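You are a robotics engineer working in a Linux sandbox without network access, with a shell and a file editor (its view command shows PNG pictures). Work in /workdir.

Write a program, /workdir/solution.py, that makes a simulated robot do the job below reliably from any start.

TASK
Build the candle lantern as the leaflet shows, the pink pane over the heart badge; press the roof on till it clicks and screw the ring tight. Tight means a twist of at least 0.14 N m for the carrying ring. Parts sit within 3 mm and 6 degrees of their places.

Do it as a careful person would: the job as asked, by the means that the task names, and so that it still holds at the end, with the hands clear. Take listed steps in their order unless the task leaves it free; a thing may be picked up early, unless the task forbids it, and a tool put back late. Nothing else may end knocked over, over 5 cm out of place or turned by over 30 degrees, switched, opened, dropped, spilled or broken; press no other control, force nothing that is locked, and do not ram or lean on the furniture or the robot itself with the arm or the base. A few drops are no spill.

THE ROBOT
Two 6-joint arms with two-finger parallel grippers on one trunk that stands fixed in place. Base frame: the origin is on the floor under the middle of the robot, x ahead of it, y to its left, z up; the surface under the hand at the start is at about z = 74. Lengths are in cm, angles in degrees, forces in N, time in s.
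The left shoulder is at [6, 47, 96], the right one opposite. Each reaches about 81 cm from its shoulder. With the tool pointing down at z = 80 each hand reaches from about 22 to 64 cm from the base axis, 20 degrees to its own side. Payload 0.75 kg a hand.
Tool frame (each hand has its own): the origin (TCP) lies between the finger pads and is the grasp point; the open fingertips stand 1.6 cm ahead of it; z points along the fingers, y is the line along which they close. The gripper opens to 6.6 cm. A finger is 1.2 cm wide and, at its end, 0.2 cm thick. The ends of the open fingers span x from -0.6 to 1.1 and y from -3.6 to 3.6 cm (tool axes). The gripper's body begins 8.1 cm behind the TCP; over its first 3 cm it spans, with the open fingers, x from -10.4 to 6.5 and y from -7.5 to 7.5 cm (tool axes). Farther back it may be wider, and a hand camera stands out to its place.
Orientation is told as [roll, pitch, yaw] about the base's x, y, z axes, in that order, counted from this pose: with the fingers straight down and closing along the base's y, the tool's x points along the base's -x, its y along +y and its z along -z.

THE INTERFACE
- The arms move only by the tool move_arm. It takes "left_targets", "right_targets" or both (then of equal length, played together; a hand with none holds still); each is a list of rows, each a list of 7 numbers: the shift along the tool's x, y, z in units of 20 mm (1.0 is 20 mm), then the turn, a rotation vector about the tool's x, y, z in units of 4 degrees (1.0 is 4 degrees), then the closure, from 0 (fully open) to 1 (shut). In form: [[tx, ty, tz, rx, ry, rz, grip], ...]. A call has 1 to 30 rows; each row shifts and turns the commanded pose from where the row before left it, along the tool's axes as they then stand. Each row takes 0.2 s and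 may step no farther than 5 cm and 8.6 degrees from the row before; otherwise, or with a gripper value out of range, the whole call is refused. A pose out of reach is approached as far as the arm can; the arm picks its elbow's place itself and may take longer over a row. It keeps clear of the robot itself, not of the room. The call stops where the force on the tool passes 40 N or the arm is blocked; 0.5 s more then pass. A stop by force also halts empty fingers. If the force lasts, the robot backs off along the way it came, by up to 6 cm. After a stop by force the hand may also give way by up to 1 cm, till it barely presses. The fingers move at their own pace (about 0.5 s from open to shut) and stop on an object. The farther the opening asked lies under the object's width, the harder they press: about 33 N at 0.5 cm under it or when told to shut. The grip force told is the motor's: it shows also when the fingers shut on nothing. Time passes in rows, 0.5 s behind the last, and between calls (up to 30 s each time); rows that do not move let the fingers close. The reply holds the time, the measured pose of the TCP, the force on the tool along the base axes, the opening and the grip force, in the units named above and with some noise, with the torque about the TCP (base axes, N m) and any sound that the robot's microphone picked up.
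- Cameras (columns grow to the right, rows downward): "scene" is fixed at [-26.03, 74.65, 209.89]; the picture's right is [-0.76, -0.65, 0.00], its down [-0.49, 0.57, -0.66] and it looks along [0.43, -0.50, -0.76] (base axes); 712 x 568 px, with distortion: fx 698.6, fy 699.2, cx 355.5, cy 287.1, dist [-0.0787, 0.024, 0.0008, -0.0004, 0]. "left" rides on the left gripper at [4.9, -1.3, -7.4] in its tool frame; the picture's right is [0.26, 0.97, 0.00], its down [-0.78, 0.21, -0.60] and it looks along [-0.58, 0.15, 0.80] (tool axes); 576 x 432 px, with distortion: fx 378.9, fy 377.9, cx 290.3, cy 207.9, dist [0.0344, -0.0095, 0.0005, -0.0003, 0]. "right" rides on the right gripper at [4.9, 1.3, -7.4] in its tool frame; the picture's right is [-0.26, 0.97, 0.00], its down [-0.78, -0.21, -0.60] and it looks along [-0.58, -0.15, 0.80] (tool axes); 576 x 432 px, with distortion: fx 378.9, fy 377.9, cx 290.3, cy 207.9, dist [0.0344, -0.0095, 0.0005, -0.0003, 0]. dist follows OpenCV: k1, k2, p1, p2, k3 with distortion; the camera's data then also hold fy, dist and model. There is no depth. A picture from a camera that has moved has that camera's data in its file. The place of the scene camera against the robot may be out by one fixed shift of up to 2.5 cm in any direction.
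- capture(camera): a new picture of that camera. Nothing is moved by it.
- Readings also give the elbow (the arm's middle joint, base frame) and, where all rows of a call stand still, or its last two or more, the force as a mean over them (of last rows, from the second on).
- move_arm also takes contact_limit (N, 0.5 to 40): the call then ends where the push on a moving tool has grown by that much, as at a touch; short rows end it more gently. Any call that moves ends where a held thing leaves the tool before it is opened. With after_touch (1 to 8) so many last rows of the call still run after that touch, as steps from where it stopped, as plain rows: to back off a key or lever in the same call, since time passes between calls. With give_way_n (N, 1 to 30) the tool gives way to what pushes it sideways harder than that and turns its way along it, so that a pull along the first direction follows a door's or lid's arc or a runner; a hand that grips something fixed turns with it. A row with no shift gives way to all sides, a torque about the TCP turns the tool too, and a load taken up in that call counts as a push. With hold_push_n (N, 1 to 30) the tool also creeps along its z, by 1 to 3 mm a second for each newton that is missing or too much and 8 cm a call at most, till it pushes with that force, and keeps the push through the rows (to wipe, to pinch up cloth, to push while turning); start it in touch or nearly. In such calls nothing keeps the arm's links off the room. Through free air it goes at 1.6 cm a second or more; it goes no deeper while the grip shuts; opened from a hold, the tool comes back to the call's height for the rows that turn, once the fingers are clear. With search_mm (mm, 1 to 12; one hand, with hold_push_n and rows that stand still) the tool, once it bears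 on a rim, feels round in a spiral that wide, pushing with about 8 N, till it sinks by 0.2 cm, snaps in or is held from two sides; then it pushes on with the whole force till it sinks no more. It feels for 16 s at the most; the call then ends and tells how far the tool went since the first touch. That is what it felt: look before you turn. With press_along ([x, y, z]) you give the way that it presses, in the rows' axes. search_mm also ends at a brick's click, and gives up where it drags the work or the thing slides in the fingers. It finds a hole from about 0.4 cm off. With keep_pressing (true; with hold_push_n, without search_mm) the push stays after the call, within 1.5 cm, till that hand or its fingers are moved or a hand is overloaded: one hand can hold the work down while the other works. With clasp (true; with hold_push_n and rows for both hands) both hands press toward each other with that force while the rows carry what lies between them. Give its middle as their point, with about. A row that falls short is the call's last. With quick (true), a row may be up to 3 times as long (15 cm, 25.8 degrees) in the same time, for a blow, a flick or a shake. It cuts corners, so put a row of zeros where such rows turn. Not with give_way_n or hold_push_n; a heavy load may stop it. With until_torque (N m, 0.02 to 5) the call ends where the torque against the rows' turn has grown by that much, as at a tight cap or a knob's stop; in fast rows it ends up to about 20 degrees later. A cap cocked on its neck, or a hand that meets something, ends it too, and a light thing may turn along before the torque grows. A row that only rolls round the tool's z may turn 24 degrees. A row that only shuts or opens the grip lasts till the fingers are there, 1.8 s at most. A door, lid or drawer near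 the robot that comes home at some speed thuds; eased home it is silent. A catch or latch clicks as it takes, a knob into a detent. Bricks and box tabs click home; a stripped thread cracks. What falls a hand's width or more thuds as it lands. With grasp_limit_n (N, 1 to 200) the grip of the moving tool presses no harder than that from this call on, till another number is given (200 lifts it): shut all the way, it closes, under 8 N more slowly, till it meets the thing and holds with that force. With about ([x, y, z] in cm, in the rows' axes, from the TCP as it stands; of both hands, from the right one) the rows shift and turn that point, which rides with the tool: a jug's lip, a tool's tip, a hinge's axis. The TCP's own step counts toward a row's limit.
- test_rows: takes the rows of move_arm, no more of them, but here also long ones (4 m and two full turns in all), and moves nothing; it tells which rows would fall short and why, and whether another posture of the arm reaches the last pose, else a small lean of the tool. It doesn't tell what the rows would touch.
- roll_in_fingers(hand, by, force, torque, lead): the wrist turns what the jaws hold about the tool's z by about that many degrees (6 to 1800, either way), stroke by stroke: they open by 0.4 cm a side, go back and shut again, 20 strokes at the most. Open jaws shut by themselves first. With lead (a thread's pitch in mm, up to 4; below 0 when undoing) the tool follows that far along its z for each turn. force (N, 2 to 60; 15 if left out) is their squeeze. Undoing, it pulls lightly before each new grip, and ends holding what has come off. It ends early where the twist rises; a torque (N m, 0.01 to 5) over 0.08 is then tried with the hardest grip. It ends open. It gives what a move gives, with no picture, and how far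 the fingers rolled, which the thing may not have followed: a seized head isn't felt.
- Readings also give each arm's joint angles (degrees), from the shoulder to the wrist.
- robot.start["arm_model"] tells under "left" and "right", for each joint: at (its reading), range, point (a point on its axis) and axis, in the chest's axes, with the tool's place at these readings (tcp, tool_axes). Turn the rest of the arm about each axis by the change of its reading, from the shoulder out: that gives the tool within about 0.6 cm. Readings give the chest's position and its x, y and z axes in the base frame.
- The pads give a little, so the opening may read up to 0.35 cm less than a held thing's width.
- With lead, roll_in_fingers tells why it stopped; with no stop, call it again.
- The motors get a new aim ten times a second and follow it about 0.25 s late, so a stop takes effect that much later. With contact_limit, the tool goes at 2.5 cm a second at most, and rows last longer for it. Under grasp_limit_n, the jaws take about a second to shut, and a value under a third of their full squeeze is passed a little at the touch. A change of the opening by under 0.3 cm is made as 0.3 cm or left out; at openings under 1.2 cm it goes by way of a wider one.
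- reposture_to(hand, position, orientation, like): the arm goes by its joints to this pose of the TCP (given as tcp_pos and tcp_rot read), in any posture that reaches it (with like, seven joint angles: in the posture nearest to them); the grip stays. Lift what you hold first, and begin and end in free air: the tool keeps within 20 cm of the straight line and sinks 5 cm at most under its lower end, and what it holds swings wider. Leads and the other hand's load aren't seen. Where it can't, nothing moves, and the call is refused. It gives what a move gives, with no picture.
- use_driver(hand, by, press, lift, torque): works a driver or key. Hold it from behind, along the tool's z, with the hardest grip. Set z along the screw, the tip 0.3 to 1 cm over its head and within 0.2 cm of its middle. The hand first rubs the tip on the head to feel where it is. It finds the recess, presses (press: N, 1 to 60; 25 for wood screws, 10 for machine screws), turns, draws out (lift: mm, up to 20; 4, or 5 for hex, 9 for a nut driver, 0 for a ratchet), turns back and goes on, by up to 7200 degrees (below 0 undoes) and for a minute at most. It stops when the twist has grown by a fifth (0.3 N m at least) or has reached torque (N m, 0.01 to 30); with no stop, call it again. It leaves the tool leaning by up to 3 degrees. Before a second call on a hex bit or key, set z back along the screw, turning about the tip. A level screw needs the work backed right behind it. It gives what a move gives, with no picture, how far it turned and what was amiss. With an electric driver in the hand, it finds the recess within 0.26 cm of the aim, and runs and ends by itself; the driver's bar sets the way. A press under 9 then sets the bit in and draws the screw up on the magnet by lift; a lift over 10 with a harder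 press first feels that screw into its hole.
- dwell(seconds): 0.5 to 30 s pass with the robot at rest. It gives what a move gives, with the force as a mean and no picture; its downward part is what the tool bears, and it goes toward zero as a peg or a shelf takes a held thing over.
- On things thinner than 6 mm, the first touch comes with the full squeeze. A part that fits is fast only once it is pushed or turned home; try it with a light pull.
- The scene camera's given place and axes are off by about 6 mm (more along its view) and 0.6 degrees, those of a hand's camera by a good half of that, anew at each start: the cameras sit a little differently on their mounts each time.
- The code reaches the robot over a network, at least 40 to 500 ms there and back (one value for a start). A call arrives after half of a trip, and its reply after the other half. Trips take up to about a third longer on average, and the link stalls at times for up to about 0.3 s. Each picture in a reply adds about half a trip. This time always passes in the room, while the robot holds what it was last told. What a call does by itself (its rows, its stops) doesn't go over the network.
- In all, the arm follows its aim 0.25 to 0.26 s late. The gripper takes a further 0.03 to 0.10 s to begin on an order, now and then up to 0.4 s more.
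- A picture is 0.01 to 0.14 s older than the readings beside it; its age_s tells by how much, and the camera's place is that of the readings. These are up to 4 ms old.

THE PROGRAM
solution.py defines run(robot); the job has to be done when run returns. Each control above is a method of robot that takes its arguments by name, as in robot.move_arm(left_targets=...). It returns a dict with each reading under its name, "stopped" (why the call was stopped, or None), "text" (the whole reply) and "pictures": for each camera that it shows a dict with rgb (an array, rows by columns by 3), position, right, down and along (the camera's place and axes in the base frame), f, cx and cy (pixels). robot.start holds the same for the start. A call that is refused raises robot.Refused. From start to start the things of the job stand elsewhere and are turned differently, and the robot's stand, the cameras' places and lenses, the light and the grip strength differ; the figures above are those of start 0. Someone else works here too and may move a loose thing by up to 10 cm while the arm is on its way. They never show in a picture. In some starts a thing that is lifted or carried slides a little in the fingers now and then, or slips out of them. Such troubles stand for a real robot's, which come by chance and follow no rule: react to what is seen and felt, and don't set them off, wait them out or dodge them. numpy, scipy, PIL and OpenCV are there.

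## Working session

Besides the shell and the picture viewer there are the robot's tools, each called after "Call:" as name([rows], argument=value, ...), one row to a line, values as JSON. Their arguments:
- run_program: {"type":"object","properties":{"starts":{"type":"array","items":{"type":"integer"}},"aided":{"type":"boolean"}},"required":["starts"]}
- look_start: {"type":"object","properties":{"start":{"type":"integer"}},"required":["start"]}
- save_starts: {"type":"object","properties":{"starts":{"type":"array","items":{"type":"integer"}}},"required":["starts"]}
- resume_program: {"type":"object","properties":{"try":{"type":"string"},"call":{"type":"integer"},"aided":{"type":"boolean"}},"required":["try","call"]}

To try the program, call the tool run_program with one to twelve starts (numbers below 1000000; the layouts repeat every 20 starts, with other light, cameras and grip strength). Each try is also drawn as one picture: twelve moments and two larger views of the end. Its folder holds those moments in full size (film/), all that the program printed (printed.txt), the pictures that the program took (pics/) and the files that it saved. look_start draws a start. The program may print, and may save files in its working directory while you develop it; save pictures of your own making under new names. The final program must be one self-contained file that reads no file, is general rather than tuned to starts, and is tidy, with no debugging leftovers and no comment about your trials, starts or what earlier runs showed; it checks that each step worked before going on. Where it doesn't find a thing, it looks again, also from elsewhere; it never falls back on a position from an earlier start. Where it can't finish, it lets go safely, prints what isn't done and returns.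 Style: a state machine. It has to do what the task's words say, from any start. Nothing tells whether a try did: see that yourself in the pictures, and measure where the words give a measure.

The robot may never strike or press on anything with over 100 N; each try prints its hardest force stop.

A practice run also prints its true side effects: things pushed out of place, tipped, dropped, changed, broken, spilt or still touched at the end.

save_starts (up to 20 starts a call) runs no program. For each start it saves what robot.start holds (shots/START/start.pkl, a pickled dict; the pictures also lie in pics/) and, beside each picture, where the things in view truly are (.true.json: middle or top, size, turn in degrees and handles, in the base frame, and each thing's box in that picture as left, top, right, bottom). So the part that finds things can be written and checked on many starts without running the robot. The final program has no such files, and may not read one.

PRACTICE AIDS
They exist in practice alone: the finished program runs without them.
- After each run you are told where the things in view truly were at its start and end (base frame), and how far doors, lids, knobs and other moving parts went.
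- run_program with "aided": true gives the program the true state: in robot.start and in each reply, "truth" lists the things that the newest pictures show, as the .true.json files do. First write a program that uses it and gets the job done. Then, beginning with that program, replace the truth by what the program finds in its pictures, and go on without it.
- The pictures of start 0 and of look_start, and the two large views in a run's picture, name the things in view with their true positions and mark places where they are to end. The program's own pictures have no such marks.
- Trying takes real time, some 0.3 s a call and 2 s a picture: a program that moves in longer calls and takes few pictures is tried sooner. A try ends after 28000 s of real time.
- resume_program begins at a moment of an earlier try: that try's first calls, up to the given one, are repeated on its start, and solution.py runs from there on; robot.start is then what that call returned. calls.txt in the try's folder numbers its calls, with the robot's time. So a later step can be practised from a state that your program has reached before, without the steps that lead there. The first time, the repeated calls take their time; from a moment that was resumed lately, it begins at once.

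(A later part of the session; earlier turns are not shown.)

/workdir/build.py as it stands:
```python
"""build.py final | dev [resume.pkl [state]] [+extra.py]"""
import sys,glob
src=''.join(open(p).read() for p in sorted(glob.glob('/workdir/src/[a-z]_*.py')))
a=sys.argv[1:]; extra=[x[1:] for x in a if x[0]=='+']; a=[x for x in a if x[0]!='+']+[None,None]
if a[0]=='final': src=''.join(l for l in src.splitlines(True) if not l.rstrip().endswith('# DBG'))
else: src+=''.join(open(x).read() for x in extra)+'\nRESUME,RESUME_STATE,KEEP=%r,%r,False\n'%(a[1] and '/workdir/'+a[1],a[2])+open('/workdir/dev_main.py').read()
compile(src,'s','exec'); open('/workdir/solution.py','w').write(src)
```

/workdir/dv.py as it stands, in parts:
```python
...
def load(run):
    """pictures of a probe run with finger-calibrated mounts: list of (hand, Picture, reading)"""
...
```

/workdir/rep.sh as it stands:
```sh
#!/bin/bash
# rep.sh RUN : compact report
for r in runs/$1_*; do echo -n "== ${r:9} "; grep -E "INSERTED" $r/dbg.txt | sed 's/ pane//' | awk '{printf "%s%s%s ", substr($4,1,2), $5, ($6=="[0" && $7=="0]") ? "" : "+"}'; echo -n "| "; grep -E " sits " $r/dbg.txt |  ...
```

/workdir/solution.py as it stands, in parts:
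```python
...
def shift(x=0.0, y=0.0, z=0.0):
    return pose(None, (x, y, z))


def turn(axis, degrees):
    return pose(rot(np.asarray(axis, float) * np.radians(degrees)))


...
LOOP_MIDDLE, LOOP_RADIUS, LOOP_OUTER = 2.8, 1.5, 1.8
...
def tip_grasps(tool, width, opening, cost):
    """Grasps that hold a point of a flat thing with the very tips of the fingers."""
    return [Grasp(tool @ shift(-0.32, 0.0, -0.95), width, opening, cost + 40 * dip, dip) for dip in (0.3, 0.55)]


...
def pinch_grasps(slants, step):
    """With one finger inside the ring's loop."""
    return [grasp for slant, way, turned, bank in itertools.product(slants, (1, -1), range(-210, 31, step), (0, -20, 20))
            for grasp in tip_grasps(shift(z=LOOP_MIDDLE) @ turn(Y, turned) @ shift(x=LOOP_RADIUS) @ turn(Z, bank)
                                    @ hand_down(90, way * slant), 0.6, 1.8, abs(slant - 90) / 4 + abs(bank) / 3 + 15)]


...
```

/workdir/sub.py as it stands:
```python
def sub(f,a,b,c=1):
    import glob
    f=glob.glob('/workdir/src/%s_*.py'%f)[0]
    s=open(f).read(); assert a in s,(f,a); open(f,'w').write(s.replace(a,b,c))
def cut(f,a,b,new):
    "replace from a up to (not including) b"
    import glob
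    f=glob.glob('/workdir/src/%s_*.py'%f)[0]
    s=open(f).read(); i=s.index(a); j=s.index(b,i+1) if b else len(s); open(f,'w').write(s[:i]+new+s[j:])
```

```bash
cd /workdir && cat src/g_eyes.py
```

```text
def heading(direction):
    return float(np.degrees(np.arctan2(direction[1], direction[0])))


def bearing(arm, point):
    return heading(point - arm.shoulder)


class Eyes:
    """Takes the hand cameras where they see what is needed, and keeps the things' places up to date."""

    def __init__(self, rig):
        self.rig, self.things, self.frame = rig, rig.things, rig.things["frame"]
        self.calibration = Calibration(rig.arms, self.frame)
        self.table_edge, self.oriented = None, False

    def view(self, arm, point, yaw, lean, distance, of, earlier=()):
        """A picture of a point from about the given direction, unlike earlier ones; None if the arm finds no place."""
        rig, other, options, yaw = self.rig, self.rig.other(arm), [], yaw + self.rig.vary(8.0)
        scenery = [(thing.shape, thing.place) for thing in others_than(of, self.things)
                   if thing is not other.load and "board" not in thing.name]
        robot = [(PALM_SHAPE + finger_shape(round(other.opening, 2)), other.tool), (STAND_SHAPE, np.eye(4))]
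        halo = point + 2.0 * np.array([X, -X, Y, -Y, -Z, -2 * Z])
        panes = [thing for thing in (of, other.load) if thing and thing.name in PANES]
        for farther, turned, leaned, bank in itertools.product((0, 5, 11), (0, -20, 20, -40, 40), (0, -15, 15, 30),
                                                               (0, -20, 20)):
            joints = rig.aim(arm, point, distance + farther, hand_down(yaw + turned, lean + leaned, bank))
            eye = arm.camera_at(joints)[:3, 3]
            if arm.ease(joints) > 5 and not hidden(point[None], eye, scenery + robot)[0]:
                cost = 2 * farther + abs(turned) / 2 + abs(leaned) + abs(bank) + 8 * hidden(halo, eye, robot).sum()
                glare = any(abs(unit(eye - pane.middle) @ pane.place[:3, 1]) < 0.22 for pane in panes)
                alike = sum(ramp(abs(wrap(heading(eye - point) - heading(picture.eye - point))), 50.0, 20.0)
                            for picture in earlier)
                options.append((cost + 40 * glare + 60 * alike, joints))
        roomy = (joints for _, joints in sorted(options, key=lambda option: option[0])
                 if rig.clearance(arm, joints, limit=3.0) > 2.5)
        for joints in itertools.islice(roomy, 6):
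            with contextlib.suppress(Setback):
                rig.travel(arm, joints)
                return rig.look(arm)
        debug("view failed")  # DBG
        return None

    def sweep(self, arm):
        """Wide pictures of the table, one after the other."""
        side = np.sign(arm.shoulder[1])
        for x, y, distance, yaw, lean in ((42, 24, 50, 0, -5), (44, 2, 45, -30, 10), (34, 12, 44, -85, -8),
                                          (36, 33, 38, 10, -10), (22, 30, 36, -100, -15), (22, 26, 34, 100, -15),
                                          (48, 20, 36, -20, 10)):
            point, orientation = np.array([x, y * side, TABLE]), hand_down(yaw * side, lean)
            try:
                self.rig.travel(arm, self.rig.aim(arm, point, distance, orientation, 22.0))
            except Setback:
                continue
            yield self.rig.capture(arm)

    def survey(self):
        """Learns the cameras' mounts and the arms' errors, and where everything is."""
        rig, shots = self.rig, {}
        for arm in rig.arms:
            rig.park(arm)
        for arm in rig.arms:
            shots[arm] = list(itertools.islice(self.sweep(arm), 4))
            rig.park(arm)
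            rig.fit_mount(arm, shots[arm])
        pictures = [rig.develop(arm, data) for arm in rig.arms for data in shots[arm]]
        self.anchor(pictures)
        self.place_all(pictures)
        close = self.circle_frame(rig.left) + self.circle_frame(rig.right)
        self.place_all(pictures + close)
        self.orient_frame(close)

    def place_all(self, pictures):
        for picture in pictures:
            picture.camera = picture.arm.camera_at(picture.joints)
        for thing in others_than(self.frame, self.things):
            thing.place = None
        self.things["next table"].place = find_table_corner(pictures)
        self.table_edge = self.things["next table"].place[0, 3]
        self.things["leaflet"].place = find_leaflet(pictures)
        for name in [*PANES, "pane board", *PANES, "roof board", "roof", "candle", "ring"]:
            thing, mates = self.things[name], PANES if name == "pane board" else ["roof board"] * (name in ORDER[-2:])
            middles = [self.things[mate].middle for mate in mates if self.things[mate].place is not None]
            area = around(np.median(middles, axis=0), 12.0 if name == "pane board" else 20.0) if middles else WORK_AREA
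            fit = find(thing, pictures, self.things, area, 0.75)
            thing.place = fit.place if fit else None
        debug("all", [(n[:6], t.place) for n, t in self.things.items()], self.table_edge)  # DBG

    # -- The frame, which everything else is measured by

    def anchor(self, pictures):
        """Finds the frame afresh, in the place that most of the pictures agree on."""
        before, self.frame.place = self.frame.place, None
        fits = [(picture, find(self.frame, [picture], self.things, (18, 66, -30, 30))) for picture in pictures]
        fits = [(picture, fit) for picture, fit in fits if fit and fit.matched > 120]
        if not fits:
            self.frame.place = before
            raise Setback("the frame is not in sight")
        _, best = max(fits, key=lambda a: sum(fit.matched for _, fit in fits if gap(a[1].place, fit.place)[0] < 8)
                      + a[1].matched)
        self.calibration.unpin(best.place)
        for picture, fit in sorted(fits, key=lambda pair: -pair[1].matched):
            if gap(best.place, fit.place)[0] < 8:
                self.calibration.absorb(picture, fit)
                debug("anchor", picture.arm.side, fit.matched, fit.support, self.calibration.surprise)  # DBG

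    def sight_frame(self, picture, radius=0.0):
        """Feeds the frame's outline in a picture into the calibration; tells if it was where it is thought to be."""
        guess = self.frame.place
        if radius:
            guesses = [guess @ turn(Z, yaw) for yaw in range(-40, 41, 10)]
            guess = next(iter(hunt(picture, self.frame.shape + self.frame.outfit, guesses, radius)), (0, guess))[1]
        fit = refit(self.frame, [picture], self.things, guess, (14, 10, 6, 4, 2), (3, 3, 2, 5, 5, 20))
        taken = bool(fit) and fit.matched > 120 and self.calibration.absorb(picture, fit)
        debug("sight", picture.arm.side, fit and (fit.matched, fit.support), self.calibration.surprise, taken)  # DBG
        return taken

    def circle_frame(self, arm, angles=((0, 15), (70, 0), (-70, 0), (-150, -40))):
        """Pictures of the frame from several sides."""
        pictures, side = [], np.sign(arm.shoulder[1])
        for yaw, lean in angles:
            point = apply(self.frame.place, 3 * Z)
            picture = self.view(arm, point, bearing(arm, point) + side * yaw, lean, 30, self.frame)
            if picture and self.sight_frame(picture, 2.5):
                pictures.append(picture)
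        self.rig.park(arm)
        if not pictures:
            raise Setback("the frame is not where it was")
        return pictures

    def follow_frame(self, arm, spread):
        """Measures the frame's place anew after a push or a twist that may have shifted it a little."""
        self.calibration.unpin(self.frame.place, spread)
        self.circle_frame(arm, ((0, 15), (50, 15)))

    def orient_frame(self, pictures):
        """Turns the frame's axes by the heart badge, looking at one side after the other till that is seen."""
        for quarter in range(5):
            angle = find_badge(self.frame, pictures, self.things)
            if angle is not None:
                self.calibration.turn_frame(angle)
                self.oriented = True
                return
            side = self.frame.place @ turn(Z, 90 * quarter)
            spot, facing = apply(side, (0, -5.5, 1)), yaw_of(side) + 90
            for arm in sorted(self.rig.free_arms, key=lambda arm: abs(wrap(bearing(arm, spot) - facing))):
                picture = self.view(arm, spot, facing, 0, 26, self.frame)
                if picture:
                    if not self.sight_frame(picture):
                        raise Setback("the frame is not where it was")
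                    pictures.append(picture)
                    self.rig.park(arm)
                    break
        raise Setback("the heart badge is not in sight")

    def confirm_frame(self):
        """Makes sure of the frame's place with the free hands, and finds it again if it has been moved."""
        arms = self.rig.free_arms
        for arm in arms:
            self.rig.set_fingers(arm, FULL_OPENING)
        self.calibration.unpin(self.frame.place, 0.7)
        try:
            pictures = [picture for arm in arms for picture in self.circle_frame(arm, ((0, 15), (70, 0), (-70, 0)))]
        except Setback:
            self.oriented, pictures = False, []
            for arm in arms:
                pictures += [self.rig.develop(arm, data) for data in itertools.islice(self.sweep(arm), 1, 3)]
                self.rig.park(arm)
            self.anchor(pictures)
            pictures = [picture for arm in arms for picture in self.circle_frame(arm, ((0, 15), (70, 0), (-70, 0)))]
        if not self.oriented:
            self.orient_frame(pictures)

    # -- The parts

    def inspect(self, thing, arm=None):
        """Refines a thing's place, and that of its board, from close by; forgets it if the thing is not there."""
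        point, distance = thing.middle, 15 + 2.4 * float(thing.body.half.max())
        arm = arm or self.rig.arms_near(point)[0]
        self.rig.park(self.rig.other(arm))
        self.rig.set_fingers(arm, FULL_OPENING)
        views = (self.view(arm, point, bearing(arm, point) + yaw, lean, distance, thing)
                 for yaw, lean in ((-35, 0), (40, 15), (-80, -15), (85, -15)))
        pictures = list(itertools.islice(filter(None, views), 2))
        board = self.things["pane board" if thing.name in PANES else "roof board"]
        if pictures and board.place is not None:
            slack = (0.5, 0.5, 0.1, 0.3, 0.3, 3.0)
            fit = (refit(board, pictures, self.things, board.place, (14, 10, 6, 4), slack, leniency=1.9)
                   or find(board, pictures, self.things, around(board.middle, 10.0), 1.9))
            board.place = fit.place if fit and fit.matched > 150 else board.place
        fit = find(thing, pictures, self.things, around(point, 6.0)) if pictures else None
        fit = fit and refit(thing, pictures, self.things, fit.place, (5, 4, 3, 3))
        debug("inspect", thing.name, len(pictures), fit and (fit.support, fit.matched, fit.place))  # DBG
        thing.place = fit.place if fit else None
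        return bool(fit)

    def locate(self, thing):
        """Finds a thing exactly, where it was last seen or else anywhere on the table; tells if it did."""
        if thing.place is not None and self.inspect(thing):
            return True
        for arm in self.rig.free_arms[::1 if thing.name in PANES else -1]:
            self.rig.park(self.rig.other(arm))
            self.rig.set_fingers(arm, FULL_OPENING)
            pictures = []
            for data in self.sweep(arm):
                pictures.append(self.rig.develop(arm, data))
                fit = find(thing, pictures, self.things, leniency=0.75)
                thing.place = fit.place if fit else None
                if fit and self.inspect(thing):
                    return True
        return False

    def gauge(self, thing, base, pictures, slack):
        """The nudge from where a thing is thought to be to where it is seen against a base thing, or None."""
        expected, base_slack = thing.place, np.array([0.25, 0.25, 0.15, 0.4, 0.4, 1.0])
        axes, lever = np.kron(np.eye(2), expected[:3, :3]), np.eye(6)
        lever[:3, 3:] = np.cross(expected[:3, 3] - base.place[:3, 3], np.eye(3))
        information = axes @ np.diag(in_radians(np.array(slack, float)) ** -2) @ axes.T
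        pull, anchored, seen = np.zeros(6), 0, 0
        for picture in pictures:
            own = picture.arm.load is thing
            anchor = refit(base, [picture], self.things, base.place, (10, 6, 4, 3, 2), base_slack,
                           leniency=1.0 if own else 0.65)
            if anchor is None and not own:
                debug("gauge no base")  # DBG
                snap("nobase", picture, [(base, base.place), (thing, expected)])  # DBG
                continue
            anchored += not own and anchor.support > base.support
            anchor = anchor or Fit(base.place, 0.0, 0, np.zeros((6, 6)))
            to_view = anchor.place @ inv(base.place)
            fit = refit(thing, [picture], self.things, to_view @ expected, (12, 8, 5, 3, 2), slack)
            debug("gauge", picture.arm.side, anchor.matched, anchor.support, offset(base.place, anchor.place) * [10, 10, 10, 57, 57, 57], fit and (fit.matched, fit.support, offset(expected, inv(to_view) @ fit.place) * [10, 10, 10, 57, 57, 57]))  # DBG
            snap("gauge", picture, [(base, anchor.place), (thing, fit.place if fit else to_view @ expected)])  # DBG
            if fit:
                doubt = lever @ np.linalg.inv(anchor.information / 4 + np.diag(in_radians(base_slack) ** -2)) @ lever.T
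                weight = fit.information / 4 @ np.linalg.inv(np.eye(6) + doubt @ fit.information / 4)
                information, seen = information + weight, seen + 1
                pull += weight @ offset(expected, inv(to_view) @ fit.place)
        if not anchored:
            raise Setback(f"the {base.name} is not where it was")
        if seen: debug("gauged", np.linalg.solve(information, pull) * [10, 10, 10, 57, 57, 57], np.sqrt(np.diag(np.linalg.inv(information))) * [10, 10, 10, 57, 57, 57])  # DBG
        return np.linalg.solve(information, pull) if seen else None

    def two_views(self, arm, point, turns, distance, base, lean=25):
        """Pictures of a point on a base thing, from directions that are turned away from the robot's stand."""
        pictures, side = [], np.sign(arm.shoulder[1])
        for turned in turns:
            picture = self.view(arm, point, bearing(arm, point) - side * turned, lean, distance, base, pictures)
            pictures += [picture] if picture else []
        return pictures

    def sits(self, part):
        """Whether a part that was let go is seen at its place in the lantern."""
        base = self.things["roof"] if part.name == "ring" else self.frame
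        point = apply(part.place, (0, 0, 2 * part.body.half[2] + 0.3))
        for arm in sorted(self.rig.free_arms, key=lambda arm: norm(arm.tool[:3, 3] - point)):
            self.rig.set_fingers(arm, FULL_OPENING)
            pictures = self.two_views(arm, point, (20, -35), 24, base, 0 if part.name == "candle" else 25)
            if pictures and part.name == "ring":
                fit = best_turn(part, pictures, self.things, part.place, part.middle, (0.3, 0.3, 0.3, 2.0, 2.0, 20.0))
                part.place = upright(*part.place[:3, 3], yaw_of(fit.place if fit else part.place))
            step = self.gauge(part, base, pictures, (0.5, 0.5, 0.8, 3.0, 3.0, 3.0)) if pictures else None
            if step is not None:
                seen = nudge(part.place, step)
                debug("sits", part.name, arm.side, apply(seen, part.body.middle) - part.middle, tilt_of(seen))  # DBG
                if norm(apply(seen, part.body.middle) - part.middle) < 0.45 and tilt_of(seen) < 6.0:
                    return True
            debug("SITS NOT", part.name, arm.side, len(pictures))  # DBG
            self.rig.park(arm)
        return False

    def find_wick(self, arm, candle):
        """Turns the axes of a lying candle so that z points to its wick and y is level."""
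        pictures = []
        for turned in (0, 35, -35):
            for sign in (1, -1):
                axis = sign * candle.place[:3, 2]
                picture = self.view(arm, candle.middle + 3.1 * axis, heading(-axis) + turned, 15, 18, candle)
                pictures += [picture] if picture else []
                fit = refit(candle, pictures[-1:], self.things, candle.place) if picture else None
                if picture and not fit:
                    raise Setback("the candle is no longer where it was")
                contrast = wick_contrast(fit.place, picture) if fit else 0.0
                debug("wick", sign, contrast)  # DBG
                if fit: snap("wick", picture, [(candle, fit.place)])  # DBG
                if abs(contrast) > 0.07:
                    axis = np.sign(contrast) * candle.place[:3, 2]
                    candle.place = frame_from(axis, np.cross(Z, axis), candle.middle - axis * CANDLE_HEIGHT / 2)
                    return
        raise Setback("the candle's wick is not in sight")
```

```bash
cd /workdir && cat > e1.py <<'EOF'
from sub import *
sub('i','''    return [grasp for slant, way, turned, bank in itertools.product(slants, (1, -1), range(-210, 31, step), (0, -20, 20))
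            for grasp in tip_grasps(shift(z=LOOP_MIDDLE) @ turn(Y, turned) @ shift(x=LOOP_RADIUS) @ turn(Z, bank)''','''    choices = itertools.product(slants, (1, -1), range(-210, 31, step), (0, -20, 20))
    return [grasp for slant, way, turned, bank in choices
            for grasp in tip_grasps(shift(z=LOOP_MIDDLE) @ turn(Y, turned) @ shift(x=LOOP_RADIUS) @ turn(Z, bank)''')
EOF
python e1.py && python build.py final && awk 'length>120 {print FILENAME": "FNR": "length}' solution.py; python build.py dev
```

```text
(no output)
```

Call:
run_program(starts=[121,141,248,268,139,159,144,105,109,110,111,120])

```text
start 121: the program ran to its end; ended at 1010 s after 463 calls; force stops 0; side effects: none; picture: runs/035_start121/film.png
truly, at the start (base frame, cm): lantern frame middle [48.7, -4.4, 79.9], turned 151.0 degrees; cream lantern candle middle [37.6, -21.7, 78.1], turned 81.0 degrees; pink pane middle [50.3, 24.0, 80.3], turned -77.0 degrees; yellow pane middle [40.5, 21.7, 80.3], turned -77.0 degrees; blue pane middle [55.1, 25.1, 80.3], turned -77.0 degrees; green pane middle [45.4, 22.8, 80.3], turned -77.0 degrees; lantern roof middle [51.9, -28.6, 78.3], turned -128.0 degrees; carrying ring middle [35.2, -32.5, 75.0], turned -126.0 degrees; roof board middle [44.6, -24.1, 75.0], turned -102.0 degrees; pane board middle [47.8, 23.4, 75.5], turned -77.0 degrees
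truly, at the end (base frame, cm): lantern frame middle [33.6, -1.5, 79.9], turned 163.0 degrees; yellow pane middle [29.8, -0.4, 80.6], turned -107.0 degrees; blue pane middle [32.4, -5.4, 80.6], turned -17.0 degrees; lantern roof middle [33.6, -1.6, 88.3], turned -17.0 degrees; carrying ring middle [33.6, -1.6, 92.9], turned 87.0 degrees; roof board middle [44.6, -24.1, 75.0], turned -102.0 degrees; pane board middle [47.8, 23.4, 75.5], turned -77.0 degrees
The lantern is built.
calls 463 t 1010

start 141: the program ran to its end; ended at 1018 s after 463 calls; force stops 0; side effects: none; picture: runs/035_start141/film.png
truly, at the start (base frame, cm): lantern frame middle [48.7, -4.4, 79.9], turned 151.0 degrees; cream lantern candle middle [37.6, -21.7, 78.1], turned 81.0 degrees; pink pane middle [50.3, 24.0, 80.3], turned -77.0 degrees; yellow pane middle [40.5, 21.7, 80.3], turned -77.0 degrees; blue pane middle [55.1, 25.1, 80.3], turned -77.0 degrees; green pane middle [45.4, 22.8, 80.3], turned -77.0 degrees; lantern roof middle [51.9, -28.6, 78.3], turned -128.0 degrees; carrying ring middle [35.2, -32.5, 75.0], turned -126.0 degrees; roof board middle [44.6, -24.1, 75.0], turned -102.0 degrees; pane board middle [47.8, 23.4, 75.5], turned -77.0 degrees
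truly, at the end (base frame, cm): lantern frame middle [34.0, -0.9, 79.9], turned 163.0 degrees; yellow pane middle [30.2, 0.2, 80.6], turned -107.0 degrees; blue pane middle [32.8, -4.8, 80.6], turned -17.0 degrees; lantern roof middle [34.0, -1.0, 88.3], turned -17.0 degrees; carrying ring middle [34.0, -1.0, 92.9], turned 73.0 degrees; roof board middle [44.6, -24.1, 75.0], turned -102.0 degrees
The lantern is built.
calls 463 t 1018

start 248: the program ran to its end; ended at 1362 s after 554 calls; force stops 0; side effects: none; picture: runs/035_start248/film.png
truly, at the start (base frame, cm): lantern frame middle [38.9, -0.8, 79.9], turned -31.0 degrees; cream lantern candle middle [28.8, -9.2, 75.9], turned -174.0 degrees; pink pane middle [43.7, 20.6, 80.3], turned -73.0 degrees; yellow pane middle [34.1, 17.7, 80.3], turned -73.0 degrees; blue pane middle [48.5, 22.0, 80.3], turned -73.0 degrees; green pane middle [38.9, 19.2, 80.3], turned -73.0 degrees; lantern roof middle [41.8, -20.7, 78.3], turned -52.0 degrees; carrying ring middle [20.1, -24.8, 75.0], turned -173.0 degrees; pane board middle [41.3, 19.9, 75.5], turned -73.0 degrees; roof board middle [32.1, -23.4, 75.0], turned -79.0 degrees; lantern leaflet middle [68.3, -3.7, 87.3], turned -98.0 degrees
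truly, at the end (base frame, cm): lantern frame middle [29.4, 0.4, 79.9], turned -25.0 degrees; pink pane middle [27.7, -3.2, 80.6], turned -25.0 degrees; yellow pane middle [33.1, -1.2, 80.6], turned 65.0 degrees; blue pane middle [31.1, 4.1, 80.6], turned -25.0 degrees; green pane middle [25.8, 2.1, 80.6], turned -115.0 degrees; lantern roof middle [29.4, 0.5, 88.3], turned 65.0 degrees; carrying ring middle [29.4, 0.5, 92.9], turned -145.0 degrees; roof board middle [32.1, -23.4, 75.0], turned -79.0 degrees; pane board middle [41.4, 19.9, 75.5], turned -74.0 degrees
Setback: the ring has slipped out of the fingers.
The lantern is built.
calls 554 t 1362

start 268: the program ran to its end; ended at 1144 s after 504 calls; force stops 0; side effects: none; picture: runs/035_start268/film.png
truly, at the start (base frame, cm): lantern frame middle [38.9, -0.8, 79.9], turned -31.0 degrees; cream lantern candle middle [28.8, -9.2, 75.9], turned -174.0 degrees; pink pane middle [43.7, 20.6, 80.3], turned -73.0 degrees; yellow pane middle [34.1, 17.7, 80.3], turned -73.0 degrees; blue pane middle [48.5, 22.0, 80.3], turned -73.0 degrees; green pane middle [38.9, 19.1, 80.3], turned -73.0 degrees; lantern roof middle [41.8, -20.7, 78.3], turned -52.0 degrees; carrying ring middle [20.0, -24.9, 75.0], turned -173.0 degrees; roof board middle [32.1, -23.4, 75.0], turned -79.0 degrees; pane board middle [41.3, 19.8, 75.5], turned -73.0 degrees; lantern leaflet middle [68.3, -3.8, 87.3], turned -98.0 degrees
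truly, at the end (base frame, cm): lantern frame middle [30.4, -0.4, 79.9], turned -36.0 degrees; pink pane middle [28.1, -3.4, 80.6], turned -36.0 degrees; yellow pane middle [33.7, -2.6, 80.6], turned 53.0 degrees; green pane middle [27.3, 2.1, 80.6], turned -126.0 degrees; lantern roof middle [30.5, -0.3, 88.3], turned 54.0 degrees; carrying ring middle [30.5, -0.3, 92.9], turned -170.0 degrees; roof board middle [32.2, -23.4, 75.0], turned -79.0 degrees; pane board middle [41.3, 19.9, 75.5], turned -73.0 degrees
The lantern is built.
calls 504 t 1144

start 139: the program ran to its end; ended at 1026 s after 429 calls; force stops 0; side effects: none; picture: runs/035_start139/film.png
truly, at the start (base frame, cm): lantern frame middle [40.9, -2.3, 79.9], turned 24.0 degrees; cream lantern candle middle [26.3, -25.2, 78.1], turned -111.0 degrees; pink pane middle [36.9, 20.9, 80.3], turned -79.0 degrees; yellow pane middle [27.1, 19.0, 80.3], turned -79.0 degrees; blue pane middle [41.9, 21.8, 80.3], turned -79.0 degrees; green pane middle [32.0, 20.0, 80.3], turned -79.0 degrees; lantern roof middle [37.9, -30.1, 78.3], turned -38.0 degrees; carrying ring middle [24.3, -16.4, 74.7], turned 161.0 degrees; pane board middle [34.5, 20.4, 75.5], turned -79.0 degrees; roof board middle [35.7, -27.5, 75.0], turned -89.0 degrees; lantern leaflet middle [68.2, 3.7, 87.3], turned -104.0 degrees
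truly, at the end (base frame, cm): lantern frame middle [28.5, -3.0, 79.9], turned -26.0 degrees; pink pane middle [26.9, -6.6, 80.6], turned 154.0 degrees; yellow pane middle [32.2, -4.7, 80.6], turned 64.0 degrees; green pane middle [25.0, -1.2, 80.6], turned -116.0 degrees; lantern roof middle [28.6, -2.9, 88.3], turned -26.0 degrees; carrying ring middle [28.6, -2.9, 92.9], turned -177.0 degrees; roof board middle [35.7, -27.5, 75.0], turned -89.0 degrees; pane board middle [34.5, 20.5, 75.5], turned -79.0 degrees
The lantern is built.
calls 429 t 1026

start 159: the program ran to its end; ended at 1047 s after 463 calls; force stops 0; side effects: none; picture: runs/035_start159/film.png
truly, at the start (base frame, cm): lantern frame middle [40.9, -2.3, 79.9], turned 24.0 degrees; cream lantern candle middle [26.3, -25.2, 78.1], turned -111.0 degrees; pink pane middle [36.9, 20.9, 80.3], turned -79.0 degrees; yellow pane middle [27.1, 19.0, 80.3], turned -79.0 degrees; blue pane middle [41.9, 21.8, 80.3], turned -79.0 degrees; lantern roof middle [37.9, -30.2, 78.3], turned -38.0 degrees; carrying ring middle [24.3, -16.4, 74.7], turned 161.0 degrees; pane board middle [34.5, 20.4, 75.5], turned -79.0 degrees; roof board middle [35.7, -27.5, 75.0], turned -89.0 degrees; lantern leaflet middle [68.2, 3.6, 87.3], turned -104.0 degrees
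truly, at the end (base frame, cm): lantern frame middle [28.5, -1.2, 79.9], turned -13.0 degrees; pink pane middle [27.7, -5.0, 80.6], turned 167.0 degrees; blue pane middle [29.4, 2.7, 80.6], turned 167.0 degrees; green pane middle [24.6, -0.2, 80.6], turned -103.0 degrees; lantern roof middle [28.5, -1.1, 88.3], turned -13.0 degrees; carrying ring middle [28.5, -1.1, 92.9], turned -149.0 degrees; roof board middle [35.7, -27.5, 75.0], turned -89.0 degrees; pane board middle [34.4, 20.6, 75.5], turned -79.0 degrees
Setback: the frame is no longer where it was.
The lantern is built.
calls 463 t 1047

start 144: the program ran to its end; ended at 1176 s after 462 calls; force stops 0; side effects: none; picture: runs/035_start144/film.png
truly, at the start (base frame, cm): lantern frame middle [46.5, 1.0, 79.9], turned 162.0 degrees; cream lantern candle middle [30.2, -17.0, 78.1], turned 145.0 degrees; pink pane middle [51.4, 19.0, 80.3], turned -93.0 degrees; yellow pane middle [41.5, 19.5, 80.3], turned -93.0 degrees; blue pane middle [56.4, 18.7, 80.3], turned -93.0 degrees; green pane middle [46.5, 19.2, 80.3], turned -93.0 degrees; lantern roof middle [49.2, -13.4, 77.9], turned -3.0 degrees; carrying ring middle [32.3, -34.0, 75.0], turned -114.0 degrees; roof board middle [39.8, -23.2, 75.0], turned -84.0 degrees; pane board middle [48.9, 19.1, 75.5], turned -93.0 degrees
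truly, at the end (base frame, cm): lantern frame middle [32.8, -2.3, 79.9], turned 156.0 degrees; yellow pane middle [29.0, -0.8, 80.6], turned 66.0 degrees; blue pane middle [31.1, -6.0, 80.6], turned -24.0 degrees; green pane middle [36.4, -4.0, 80.6], turned -114.0 degrees; lantern roof middle [32.7, -2.3, 88.3], turned -24.0 degrees; carrying ring middle [32.7, -2.3, 92.9], turned 80.0 degrees; roof board middle [39.8, -23.1, 75.0], turned -85.0 degrees
The lantern is built.
calls 462 t 1176

start 105: the program ran to its end; ended at 1184 s after 483 calls; force stops 0; side effects: none; picture: runs/035_start105/film.png
truly, at the start (base frame, cm): lantern frame middle [54.6, -2.2, 79.9], turned -50.0 degrees; cream lantern candle middle [40.4, -16.3, 78.1], turned 54.0 degrees; pink pane middle [41.4, 22.4, 80.3], turned -110.0 degrees; yellow pane middle [32.0, 25.7, 80.3], turned -110.0 degrees; blue pane middle [46.1, 20.7, 80.3], turned -110.0 degrees; green pane middle [36.7, 24.0, 80.3], turned -110.0 degrees; lantern roof middle [50.7, -30.3, 78.3], turned -142.0 degrees; carrying ring middle [35.5, -30.0, 75.6], turned -163.0 degrees; roof board middle [45.0, -24.0, 75.0], turned -105.0 degrees; pane board middle [39.1, 23.2, 75.5], turned -110.0 degrees; lantern leaflet middle [77.0, -8.5, 87.3], turned -90.0 degrees
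truly, at the end (base frame, cm): lantern frame middle [33.3, -1.9, 79.9], turned -25.0 degrees; pink pane middle [31.7, -5.4, 80.6], turned -25.0 degrees; yellow pane middle [37.0, -3.5, 80.6], turned -115.0 degrees; green pane middle [29.8, -0.1, 80.6], turned 65.0 degrees; lantern roof middle [33.4, -1.8, 88.3], turned -25.0 degrees; carrying ring middle [33.4, -1.8, 92.9], turned -175.0 degrees; pane board middle [39.0, 23.2, 75.5], turned -110.0 degrees; roof board middle [45.3, -23.8, 75.0], turned -106.0 degrees
The lantern is built.
calls 483 t 1183

start 109: the program ran to its end; ended at 1035 s after 478 calls; force stops 0; side effects: none; picture: runs/035_start109/film.png
truly, at the start (base frame, cm): lantern frame middle [51.6, -2.9, 79.9], turned -9.0 degrees; cream lantern candle middle [32.3, -19.1, 75.9], turned 75.0 degrees; pink pane middle [47.5, 19.2, 80.3], turned -91.0 degrees; yellow pane middle [37.5, 19.4, 80.3], turned -91.0 degrees; blue pane middle [52.5, 19.1, 80.3], turned -91.0 degrees; green pane middle [42.5, 19.3, 80.3], turned -91.0 degrees; lantern roof middle [50.1, -24.2, 78.3], turned 58.0 degrees; carrying ring middle [42.4, -36.8, 75.4], turned 48.0 degrees; pane board middle [45.0, 19.2, 75.5], turned -91.0 degrees; roof board middle [48.7, -26.7, 75.0], turned -82.0 degrees
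truly, at the end (base frame, cm): lantern frame middle [38.2, -2.1, 79.9], turned -18.0 degrees; pink pane middle [36.9, -5.8, 80.6], turned -18.0 degrees; blue pane middle [39.5, 1.8, 80.6], turned -18.0 degrees; lantern roof middle [38.2, -2.0, 88.3], turned 72.0 degrees; carrying ring middle [38.2, -2.0, 92.9], turned -167.0 degrees; roof board middle [48.7, -26.7, 75.0], turned -82.0 degrees; pane board middle [44.9, 19.3, 75.5], turned -91.0 degrees
Setback: a move is out of the right arm's reach.
The lantern is built.
calls 478 t 1035

start 110: the program ran to its end; ended at 1004 s after 459 calls; force stops 0; side effects: none; picture: runs/035_start110/film.png
truly, at the start (base frame, cm): lantern frame middle [54.6, -10.5, 79.9], turned -32.0 degrees; cream lantern candle middle [30.9, -42.2, 75.9], turned 145.0 degrees; pink pane middle [49.6, 13.1, 80.3], turned -108.0 degrees; yellow pane middle [40.1, 16.2, 80.3], turned -108.0 degrees; blue pane middle [54.4, 11.6, 80.3], turned -108.0 degrees; green pane middle [44.8, 14.6, 80.3], turned -108.0 degrees; lantern roof middle [56.6, -39.1, 78.3], turned 171.0 degrees; carrying ring middle [41.3, -36.6, 76.0], turned -173.0 degrees; pane board middle [47.2, 13.9, 75.5], turned -108.0 degrees; roof board middle [47.3, -33.2, 75.0], turned -110.0 degrees
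truly, at the end (base frame, cm): lantern frame middle [33.0, -2.9, 79.9], turned -21.0 degrees; pink pane middle [31.7, -6.5, 80.6], turned -21.0 degrees; green pane middle [29.4, -1.3, 80.6], turned -111.0 degrees; lantern roof middle [33.1, -2.8, 88.3], turned -21.0 degrees; carrying ring middle [33.1, -2.8, 92.9], turned -156.0 degrees; roof board middle [47.3, -33.2, 75.0], turned -111.0 degrees
The lantern is built.
calls 459 t 1004

start 111: the program ran to its end; ended at 1084 s after 440 calls; force stops 0; side effects: none; picture: runs/035_start111/film.png
truly, at the start (base frame, cm): lantern frame middle [43.6, 3.4, 79.9], turned 10.0 degrees; cream lantern candle middle [33.7, -19.0, 78.1], turned -91.0 degrees; pink pane middle [45.5, 32.4, 80.3], turned -77.0 degrees; yellow pane middle [35.8, 30.1, 80.3], turned -77.0 degrees; blue pane middle [50.4, 33.6, 80.3], turned -77.0 degrees; green pane middle [40.7, 31.3, 80.3], turned -77.0 degrees; lantern roof middle [50.9, -15.6, 78.3], turned 57.0 degrees; carrying ring middle [45.0, -25.0, 75.7], turned -20.0 degrees; pane board middle [43.1, 31.8, 75.5], turned -77.0 degrees; roof board middle [43.8, -16.1, 75.0], turned -110.0 degrees
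truly, at the end (base frame, cm): lantern frame middle [33.5, 1.4, 79.9], turned 7.0 degrees; pink pane middle [34.0, -2.5, 80.6], turned 7.0 degrees; blue pane middle [33.0, 5.5, 80.6], turned 7.0 degrees; green pane middle [29.6, 1.0, 80.6], turned -83.0 degrees; lantern roof middle [33.5, 1.5, 88.3], turned 97.0 degrees; carrying ring middle [33.5, 1.5, 92.9], turned 96.0 degrees; pane board middle [43.1, 31.9, 75.5], turned -77.0 degrees
The lantern is built.
calls 440 t 1084

start 120: the program ran to its end; ended at 916 s after 419 calls; force stops 0; side effects: none; picture: runs/035_start120/film.png
truly, at the start (base frame, cm): lantern frame middle [36.9, 5.3, 79.9], turned -138.0 degrees; cream lantern candle middle [30.0, -27.0, 78.1], turned -127.0 degrees; pink pane middle [45.1, 24.0, 80.3], turned -76.0 degrees; yellow pane middle [35.4, 21.6, 80.3], turned -76.0 degrees; blue pane middle [50.0, 25.2, 80.3], turned -76.0 degrees; green pane middle [40.3, 22.8, 80.3], turned -76.0 degrees; lantern roof middle [47.1, -24.9, 78.1], turned -158.0 degrees; carrying ring middle [41.0, -12.3, 75.9], turned 157.0 degrees; roof board middle [38.1, -17.2, 75.0], turned -71.0 degrees; pane board middle [42.7, 23.4, 75.5], turned -76.0 degrees; lantern leaflet middle [70.6, 11.3, 87.3], turned -77.0 degrees
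truly, at the end (base frame, cm): lantern frame middle [27.9, -1.2, 79.9], turned -124.0 degrees; pink pane middle [24.7, 1.0, 80.6], turned 56.0 degrees; yellow pane middle [25.7, -4.5, 80.6], turned -34.0 degrees; blue pane middle [31.3, -3.5, 80.6], turned -124.0 degrees; lantern roof middle [28.0, -1.3, 88.3], turned 56.0 degrees; carrying ring middle [28.0, -1.3, 92.9], turned -139.0 degrees; pane board middle [42.7, 23.4, 75.5], turned -76.0 degrees; roof board middle [38.1, -17.2, 75.0], turned -71.0 degrees
The lantern is built.
calls 419 t 916
```

```bash
cd /workdir && ./rep.sh 035; for r in runs/035_*; do echo -n "${r:9} short: "; grep " short " $r/dbg.txt | awk '{printf "%s ", $4}'; echo; done
```

```text
== start105 ca0 pi1+ ye0+ bl0+ gr0 ro0 ri0 | sit 0.2 1.24 push 30 turn 1435 9x 0.52 
== start109 ca0 pi0 ye0+ bl0 gr0 ro0 ri0 | sit 0.3 0.40 push 30 turn 1436 12x 0.44 456 SETBACK a move is out of the right arm's reach;
== start110 ca0 pi0 ye0+ bl0 gr0+ ro0 ri0 | sit 0.1 0.36 push 30 turn 1435 8x 0.53 
== start111 ca0 pi0 ye0+ bl0 gr0 ro0 ri0 | sit 0.1 0.43 push 30 turn 1434 10x 0.47 
== start120 ca0 pi0 ye0 bl0 gr0 ro0 ri0 | sit 0.1 0.29 push 30 turn 1434 8x 0.59 
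== start121 ca0 pi0+ ye0 bl0+ gr0 ro0 ri0 | sit 0.1 0.33 push 30 turn 1435 10x 0.45 
== start139 ca0 pi0 ye0+ bl0 gr0 ro0+ ri0 | sit 0.1 0.57 push 30 turn 1458 4x 0.63 
== start141 ca0 pi0 ye0 bl0 gr0 ro0+ ri0+ | sit 0.1 0.39 push 30 turn 1462 3x 0.57 
== start144 ca0 pi0 ye0 bl1 gr0+ ro0 ri0 | sit 0.1 0.68 push 37 turn 1435 13x 0.62 
== start159 ca0 pi0 ye0+ bl0+ gr0 ro0 ri0 | sit 0.1 0.43 push 30 turn 1431 12x 0.51 41 frame is no longer where it was;
== start248 ca0 pi0 ye0+ bl0 gr0+ ro0 ri0 | sit 0.1 0.28 push 30 turn 1436 12x 0.61 385 ring has slipped out of the fingers;
== start268 ca0 pi0 ye0 bl0 gr0 ro0+ ri0 | sit 0.1 0.78 push 30 turn 1459 3x 0.57 
start105 short: -0.34 0.81 0.89 0.89 -1.03 0.53 0.71 0.54 -0.90 
start109 short: -1.38 0.74 -0.21 0.43 -0.08 0.08 -0.36 -0.91 0.73 -0.18 -0.65 
start110 short: -0.50 -0.14 0.33 -0.55 0.03 -1.80 0.93 2.65 -0.23 -0.25 
start111 short: -1.24 0.73 -0.33 0.19 1.36 -0.16 -1.10 0.68 0.46 
start120 short: 0.54 -0.12 1.29 -0.04 -0.95 0.48 -0.10 -0.74 0.34 
start121 short: 0.66 0.69 -0.03 -0.09 0.57 0.26 -1.13 0.11 0.27 -0.42 
start139 short: -0.36 0.34 0.22 0.02 1.18 0.61 -0.63 0.65 0.57 
start141 short: -1.13 0.08 -0.43 1.27 0.09 -0.13 1.31 1.89 -0.23 -0.63 
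start144 short: -0.22 0.90 -0.01 0.33 2.08 1.49 -0.14 0.52 1.25 
start159 short: 1.38 -0.28 1.20 0.20 0.95 0.13 0.02 0.78 -0.52 
start248 short: 3.47 0.39 0.64 0.44 0.55 -0.13 -0.15 -0.43 -0.64 0.86 0.77 -0.68 
start268 short: -0.45 0.38 0.52 1.69 1.13 1.07 0.54 1.82 0.75 0.15 1.40 0.36 
```

```bash
cd /workdir && for s in 248 109 159; do echo "=== $s"; grep -n -B14 -A12 SETBACK runs/035_start$s/dbg.txt | cut -c1-210; done
```

```text
=== 248
217-374 890s chosen ring 16.32 <39.90 -24.00 76.80 y0.0 t157.0> <27.85 1.30 93.85 y13.0 t101.0> 3.45
218-374 890s chosen ring 17.55 <39.62 -23.50 76.91 y30.0 t168.0> <29.35 0.81 93.67 y133.0 t90.0> 3.45
219-374 890s chosen ring 16.90 <39.33 -23.00 76.80 y60.0 t157.0> <27.85 1.30 93.85 y13.0 t101.0> 3.45
220-374 890s chosen ring 15.26 <38.75 -22.85 76.80 y90.0 t157.0> <27.85 1.30 93.85 y13.0 t101.0> 3.45
221-374 890s chosen ring 14.91 <38.17 -23.00 76.80 y120.0 t157.0> <27.85 1.30 93.85 y13.0 t101.0> 3.45
222-374 890s chosen ring 16.78 <37.75 -23.42 76.80 y150.0 t157.0> <27.85 1.30 93.85 y13.0 t101.0> 3.45
223-374 890s chosen ring 29.26 <38.38 -24.00 77.04 y0.0 t168.0> <29.35 0.81 93.03 y-47.0 t90.0> 3.45
224-374 890s chosen ring 51.99 <19.55 -24.63 76.11 y176.6 t164.9> <38.97 -24.27 77.20 y118.5 t133.8> 4.45
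225-377 903s last look ring (0.88 174 [-0.3 -2.9 -0.4 0.0 -0.2 0.3])
226-379 908s short 0.86
227-382 914s closed 4.50 4.45
228-382 914s took [0.0 -0.1 3.6 -0.0 0.0 -0.0]
229-383 916s lifted -4.44
230-384 920s REPLY move_arm stopped in row 12 (right hand): the held thing left the tool; the commanded pose is now the measured one {}
231:385 924s SETBACK the ring has slipped out of the fingers
232-385 924s == STATE recover
233-388 933s == STATE check_frame
234-390 937s sight left (273 0.76) 0.17 True
235-392 941s sight left (277 0.82) 1.97 True
236-394 947s sight left None 1.97 False
237-397 957s sight right (240 0.72) 1.15 True
238-399 961s sight right (234 0.74) 1.18 True
239-401 968s sight right (173 0.57) 1.48 True
240-402 973s == STATE fetch_part
241-406 982s inspect ring 2 None
242-422 1030s inspect ring 2 (0.77 247 <26.99 -23.54 76.46 y122.9 t100.1>)
243-422 1030s chosen ring 15.52 <29.60 -21.61 76.84 y66.7 t169.5> <27.73 1.53 93.67 y-2.1 t90.0> 3.45
=== 109
248-438 959s closed 0.22 0.42
249-440 967s stroke 178.93 0.29 0.22 [1.9 -1.8 -0.8] 1257.32
250-442 969s tighten 0.26 0.29 0.18
251-443 970s tighten 0.32 1.21 0.18
252-444 970s tighten 0.31 2.02 0.18
253-445 971s tighten 0.31 3.62 0.18
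254-446 972s tighten 0.34 4.32 0.18
255-447 973s tighten 0.32 5.22 0.18
256-448 973s tighten 0.32 6.13 0.18
257-449 974s tighten 0.32 7.00 0.18
258-450 975s tighten 0.32 8.41 0.18
259-451 976s tighten 0.39 9.21 0.18
260-452 976s tighten 0.31 10.03 0.18
261-453 977s tighten 0.44 10.93 0.18
262:456 982s SETBACK a move is out of the right arm's reach
263-456 982s == STATE recover
264-459 988s == STATE check_frame
265-461 992s sight left (254 0.78) 8.08 True
266-463 996s sight left (234 0.97) 0.50 True
267-465 1002s sight left (210 0.77) 1.02 True
268-468 1010s sight right (270 0.86) 0.38 True
269-470 1013s sight right (262 0.91) 0.94 True
270-472 1019s sight right (218 0.78) 2.10 True
271-473 1023s == STATE check_part
272-477 1030s gauge right 98 0.94 [-0.8 0.7 0.4 0.0 0.0 0.1] (91 0.72 [-0.6 -1.1 -2.2 0.1 0.3 -0.1])
273-477 1030s gauge right 93 1.00 [-0.6 0.8 -0.6 -0.0 0.0 0.0] (75 0.96 [-1.2 -0.0 -2.7 0.2 -0.2 -0.1])
274-477 1030s gauged [-0.2 -0.0 -3.5 0.0 0.3 -0.1] [0.8 0.8 1.2 1.0 1.4 1.4]
=== 159
7-20 38s all ((frame <41.01 -2.00 74.00 y24.3 t0.0>) (roof <38.08 -30.03 75.15 y52.5 t0.4>) (ring <23.72 -18.52 75.29 y165.2 t101.7>) (candle <26.54 -26.05 74.74 y0.5 t3.0>) (pink p <37.05 20.93 75.37 y100.7 t0
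8-22 48s sight left (388 0.90) 0.68 True
9-24 52s sight left (342 0.87) 0.26 True
10-26 57s sight left (286 0.74) 1.21 True
11-28 62s sight left (307 0.91) 1.87 True
12-31 73s sight right (415 0.97) 0.31 True
13-33 76s sight right (342 0.88) 0.21 True
14-35 82s sight right (313 0.81) 2.32 True
15-37 86s sight right (319 0.96) 1.02 True
16-38 93s all ((frame <40.98 -2.17 74.00 y24.3 t0.0>) (roof <38.03 -30.19 75.16 y52.5 t0.4>) (ring <23.65 -18.61 75.24 y162.7 t101.1>) (candle <26.52 -25.45 75.23 y-1.1 t3.2>) (pink p <37.04 20.85 75.40 y100.6 
17-38 93s == STATE bring_frame
18-38 93s chosen frame 46.51 <46.15 -4.13 80.00 y114.3 t155.0> <30.27 -7.53 80.00 y69.3 t155.0> 1.18
19-38 93s move right <40.98 -2.17 74.00 y24.3 t0.0> <28.00 -2.50 74.00 y-20.7 t0.0> 54.65
20-41 107s last look frame None
21:41 107s SETBACK the frame is no longer where it was
22-41 107s == STATE recover
23-43 113s == STATE check_frame
24-45 117s sight left None 1.02 False
25-47 121s sight left None 1.02 False
26-49 127s sight left None 1.02 False
27-64 156s anchor left 246 0.85 0.08
28-64 156s anchor right 226 0.97 0.31
29-64 156s anchor right 225 0.92 0.12
30-64 156s anchor left 210 0.89 0.65
31-66 160s sight left (375 0.86) 0.53 True
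32-68 164s sight left (346 0.94) 0.45 True
33-70 169s sight left (309 0.78) 0.39 True
```

```bash
cd /workdir && cat > p3.py <<'EOF'
import pickle, numpy as np
np.set_printoptions(precision=1, suppress=True, linewidth=200)
L=pickle.load(open('runs/035_start109/log.pkl','rb'))
for c,n,k,r in L:
    if 425<=c<=460: print(c, np.array(r['right_joint angles']), r['right_tcp_pos'], r['right_opening'], r['stopped'])
EOF
python p3.py; grep -n -B3 -A3 "short 3.47" runs/035_start248/dbg.txt | cut -c1-200; grep -n -E "chosen ring|closed|took|lifted|inspect ring|STATE" runs/035_start268/dbg.txt | tail -32 | cut -c1-150 | grep -v "76.8[0-9] y"
```

```text
425 [54.8 46.8  0.  39.9 -1.8 94.4 32.8] [38.49, -1.96, 93.99] 0.16 None
426 [54.8 46.8  0.  39.6 -1.8 94.9 32.8] [38.46, -2.08, 94.08] 5.4 None
427 [  54.8   47.7    0.    38.4   -1.6   95.2 -147. ] [38.54, -1.83, 93.91] 5.4 None
428 [  54.8   47.1    0.    40.    -1.6   94.7 -147.5] [38.37, -2.07, 93.67] 5.4 None
429 [  54.7   47.4    0.    38.8   -1.3   95.7 -147.3] [38.35, -2.04, 93.96] 5.4 None
430 [  54.7   47.5    0.    37.9   -1.3   96.4 -147.3] [38.39, -2.03, 94.35] 0.22 None
431 [  54.7   47.7    0.    37.6   -1.3   96.7 -144.8] [38.4, -2.05, 94.34] 0.22 None
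432 [54.7 47.7  0.  37.7 -1.4 96.5 32.2] [38.46, -2.05, 94.23] 0.22 None
433 [54.7 47.9  0.  37.3 -1.3 96.8 32.3] [38.45, -2.03, 94.23] 0.22 None
434 [54.7 47.9  0.  37.3 -1.3 96.8 32.3] [38.45, -2.03, 94.24] 5.36 None
435 [  54.7   47.6    0.    39.1   -1.8   94.8 -148. ] [38.64, -2.0, 93.58] 5.36 None
436 [  54.7   47.     0.    39.6   -1.8   95.1 -147.5] [38.49, -2.17, 93.88] 5.36 None
437 [  54.7   47.     0.    39.1   -1.4   95.2 -147.8] [38.41, -1.99, 94.19] 5.36 None
438 [  54.7   47.     0.    38.7   -1.3   95.8 -147.8] [38.36, -2.03, 94.33] 0.22 None
439 [  54.7   47.     0.    38.8   -1.4   95.7 -145.1] [38.36, -2.06, 94.33] 0.22 None
440 [54.5 47.4  0.  38.3 -1.3 96.3 31.2] [38.55, -2.21, 94.25] 0.22 None
441 [54.5 47.5  0.  38.3 -1.4 96.2 31.2] [38.57, -2.21, 94.09] 0.2 None
442 [54.5 48.   0.  37.5 -1.5 96.9 31.5] [38.58, -2.22, 94.08] 0.18 None
443 [54.5 48.   0.  37.5 -1.5 96.9 32.4] [38.57, -2.22, 94.08] 0.18 None
444 [54.5 47.8  0.  37.8 -1.5 96.6 33.2] [38.57, -2.23, 94.08] 0.18 None
445 [54.5 47.5  0.  38.3 -1.5 96.2 34.7] [38.57, -2.23, 94.07] 0.18 None
446 [54.5 47.4  0.  38.6 -1.5 96.  35.5] [38.57, -2.23, 94.07] 0.18 None
447 [54.5 47.5  0.  38.4 -1.5 96.1 36.3] [38.57, -2.24, 94.07] 0.18 None
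448 [54.5 47.3  0.  38.7 -1.5 95.9 37.3] [38.57, -2.24, 94.07] 0.18 None
449 [54.5 47.5  0.  38.3 -1.5 96.2 38.2] [38.57, -2.24, 94.06] 0.18 None
450 [54.5 47.4  0.  38.6 -1.5 96.  39.6] [38.57, -2.24, 94.05] 0.18 None
451 [54.5 47.6  0.  38.2 -1.5 96.3 40.4] [38.57, -2.25, 94.06] 0.18 None
452 [54.5 47.5  0.  38.4 -1.5 96.1 41.2] [38.57, -2.25, 94.05] 0.18 None
453 [54.5 47.3  0.  38.7 -1.5 95.9 42.1] [38.57, -2.25, 94.04] 0.18 None
454 [54.4 47.6  0.  38.2 -1.5 96.6 41.9] [38.59, -2.35, 94.08] 0.18 None
455 [54.4 47.6  0.  37.8 -1.6 97.1 41.9] [38.55, -2.42, 94.26] 5.4 None
456 [54.4 47.6  0.  37.8 -1.6 97.1 41.9] [38.55, -2.42, 94.26] 5.4 None
457 [54.5 41.4  0.  41.7 -1.6 99.9 42. ] [37.29, -4.14, 98.28] 5.4 None
458 [ 21.2 -20.    0.   96.8   0.8  99.2  -0.7] [30.1, -37.33, 113.19] 5.4 None
459 [ 21.2 -20.    0.   96.8   0.8  99.1  -0.7] [30.14, -37.33, 113.17] 6.6 None
460 [ 21.2 -20.    0.   96.9   0.8  99.1  -0.6] [30.12, -37.32, 113.11] 6.6 None
18-38 102s chosen frame 19.55 <39.84 -5.91 80.00 y148.7 t155.0> <30.65 -2.85 80.00 y163.7 t155.0> 1.18
19-38 102s move right <38.53 -0.55 74.00 y-31.3 t0.0> <28.00 2.00 74.00 y-16.3 t0.0> 57.12
20-41 115s last look frame (0.71 347 [0.4 -0.7 0.1 -0.1 -0.2 -0.1])
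21:43 120s short 3.47
22-46 124s closed 1.18 1.18
23-46 124s took [0.5 -0.0 -0.3 0.1 -0.2 -0.3]
24-49 132s == STATE check_frame
220:363 800s chosen ring 29.94 <38.13 -24.00 77.04 y0.0 t168.0> <30.35 0.75 93.03 y-48.3 t90.0> 3.45
221:363 800s chosen ring 57.73 <19.68 -24.76 76.33 y179.9 t152.4> <38.70 -24.54 77.10 y110.6 t119.3> 4.45
224:371 819s closed 4.51 4.45
225:371 819s took [-0.4 0.5 1.1 0.1 -0.1 0.0]
226:372 822s lifted -0.70
227:377 833s == STATE fetch_part
228:383 847s inspect ring 2 (0.88 294 <36.30 -23.79 76.64 y94.5 t101.3>)
232:391 864s closed 3.46 3.45
233:391 864s took [1.2 1.4 3.1 0.2 -0.6 -0.1]
234:392 866s lifted 1.43
235:392 866s == STATE fit_ring
250:411 908s == STATE check_part
255:415 914s == STATE screw_ring
258:423 934s closed 0.15 0.42
260:429 952s closed 0.49 0.42
262:437 974s closed 0.16 0.42
264:445 996s closed 0.18 0.42
266:453 1017s closed 0.45 0.42
268:459 1036s closed 0.16 0.42
270:466 1055s closed 0.19 0.42
272:474 1077s closed 0.16 0.42
274:481 1097s closed 0.42 0.42
282:498 1130s == STATE check_part
287:502 1138s == STATE finish
```

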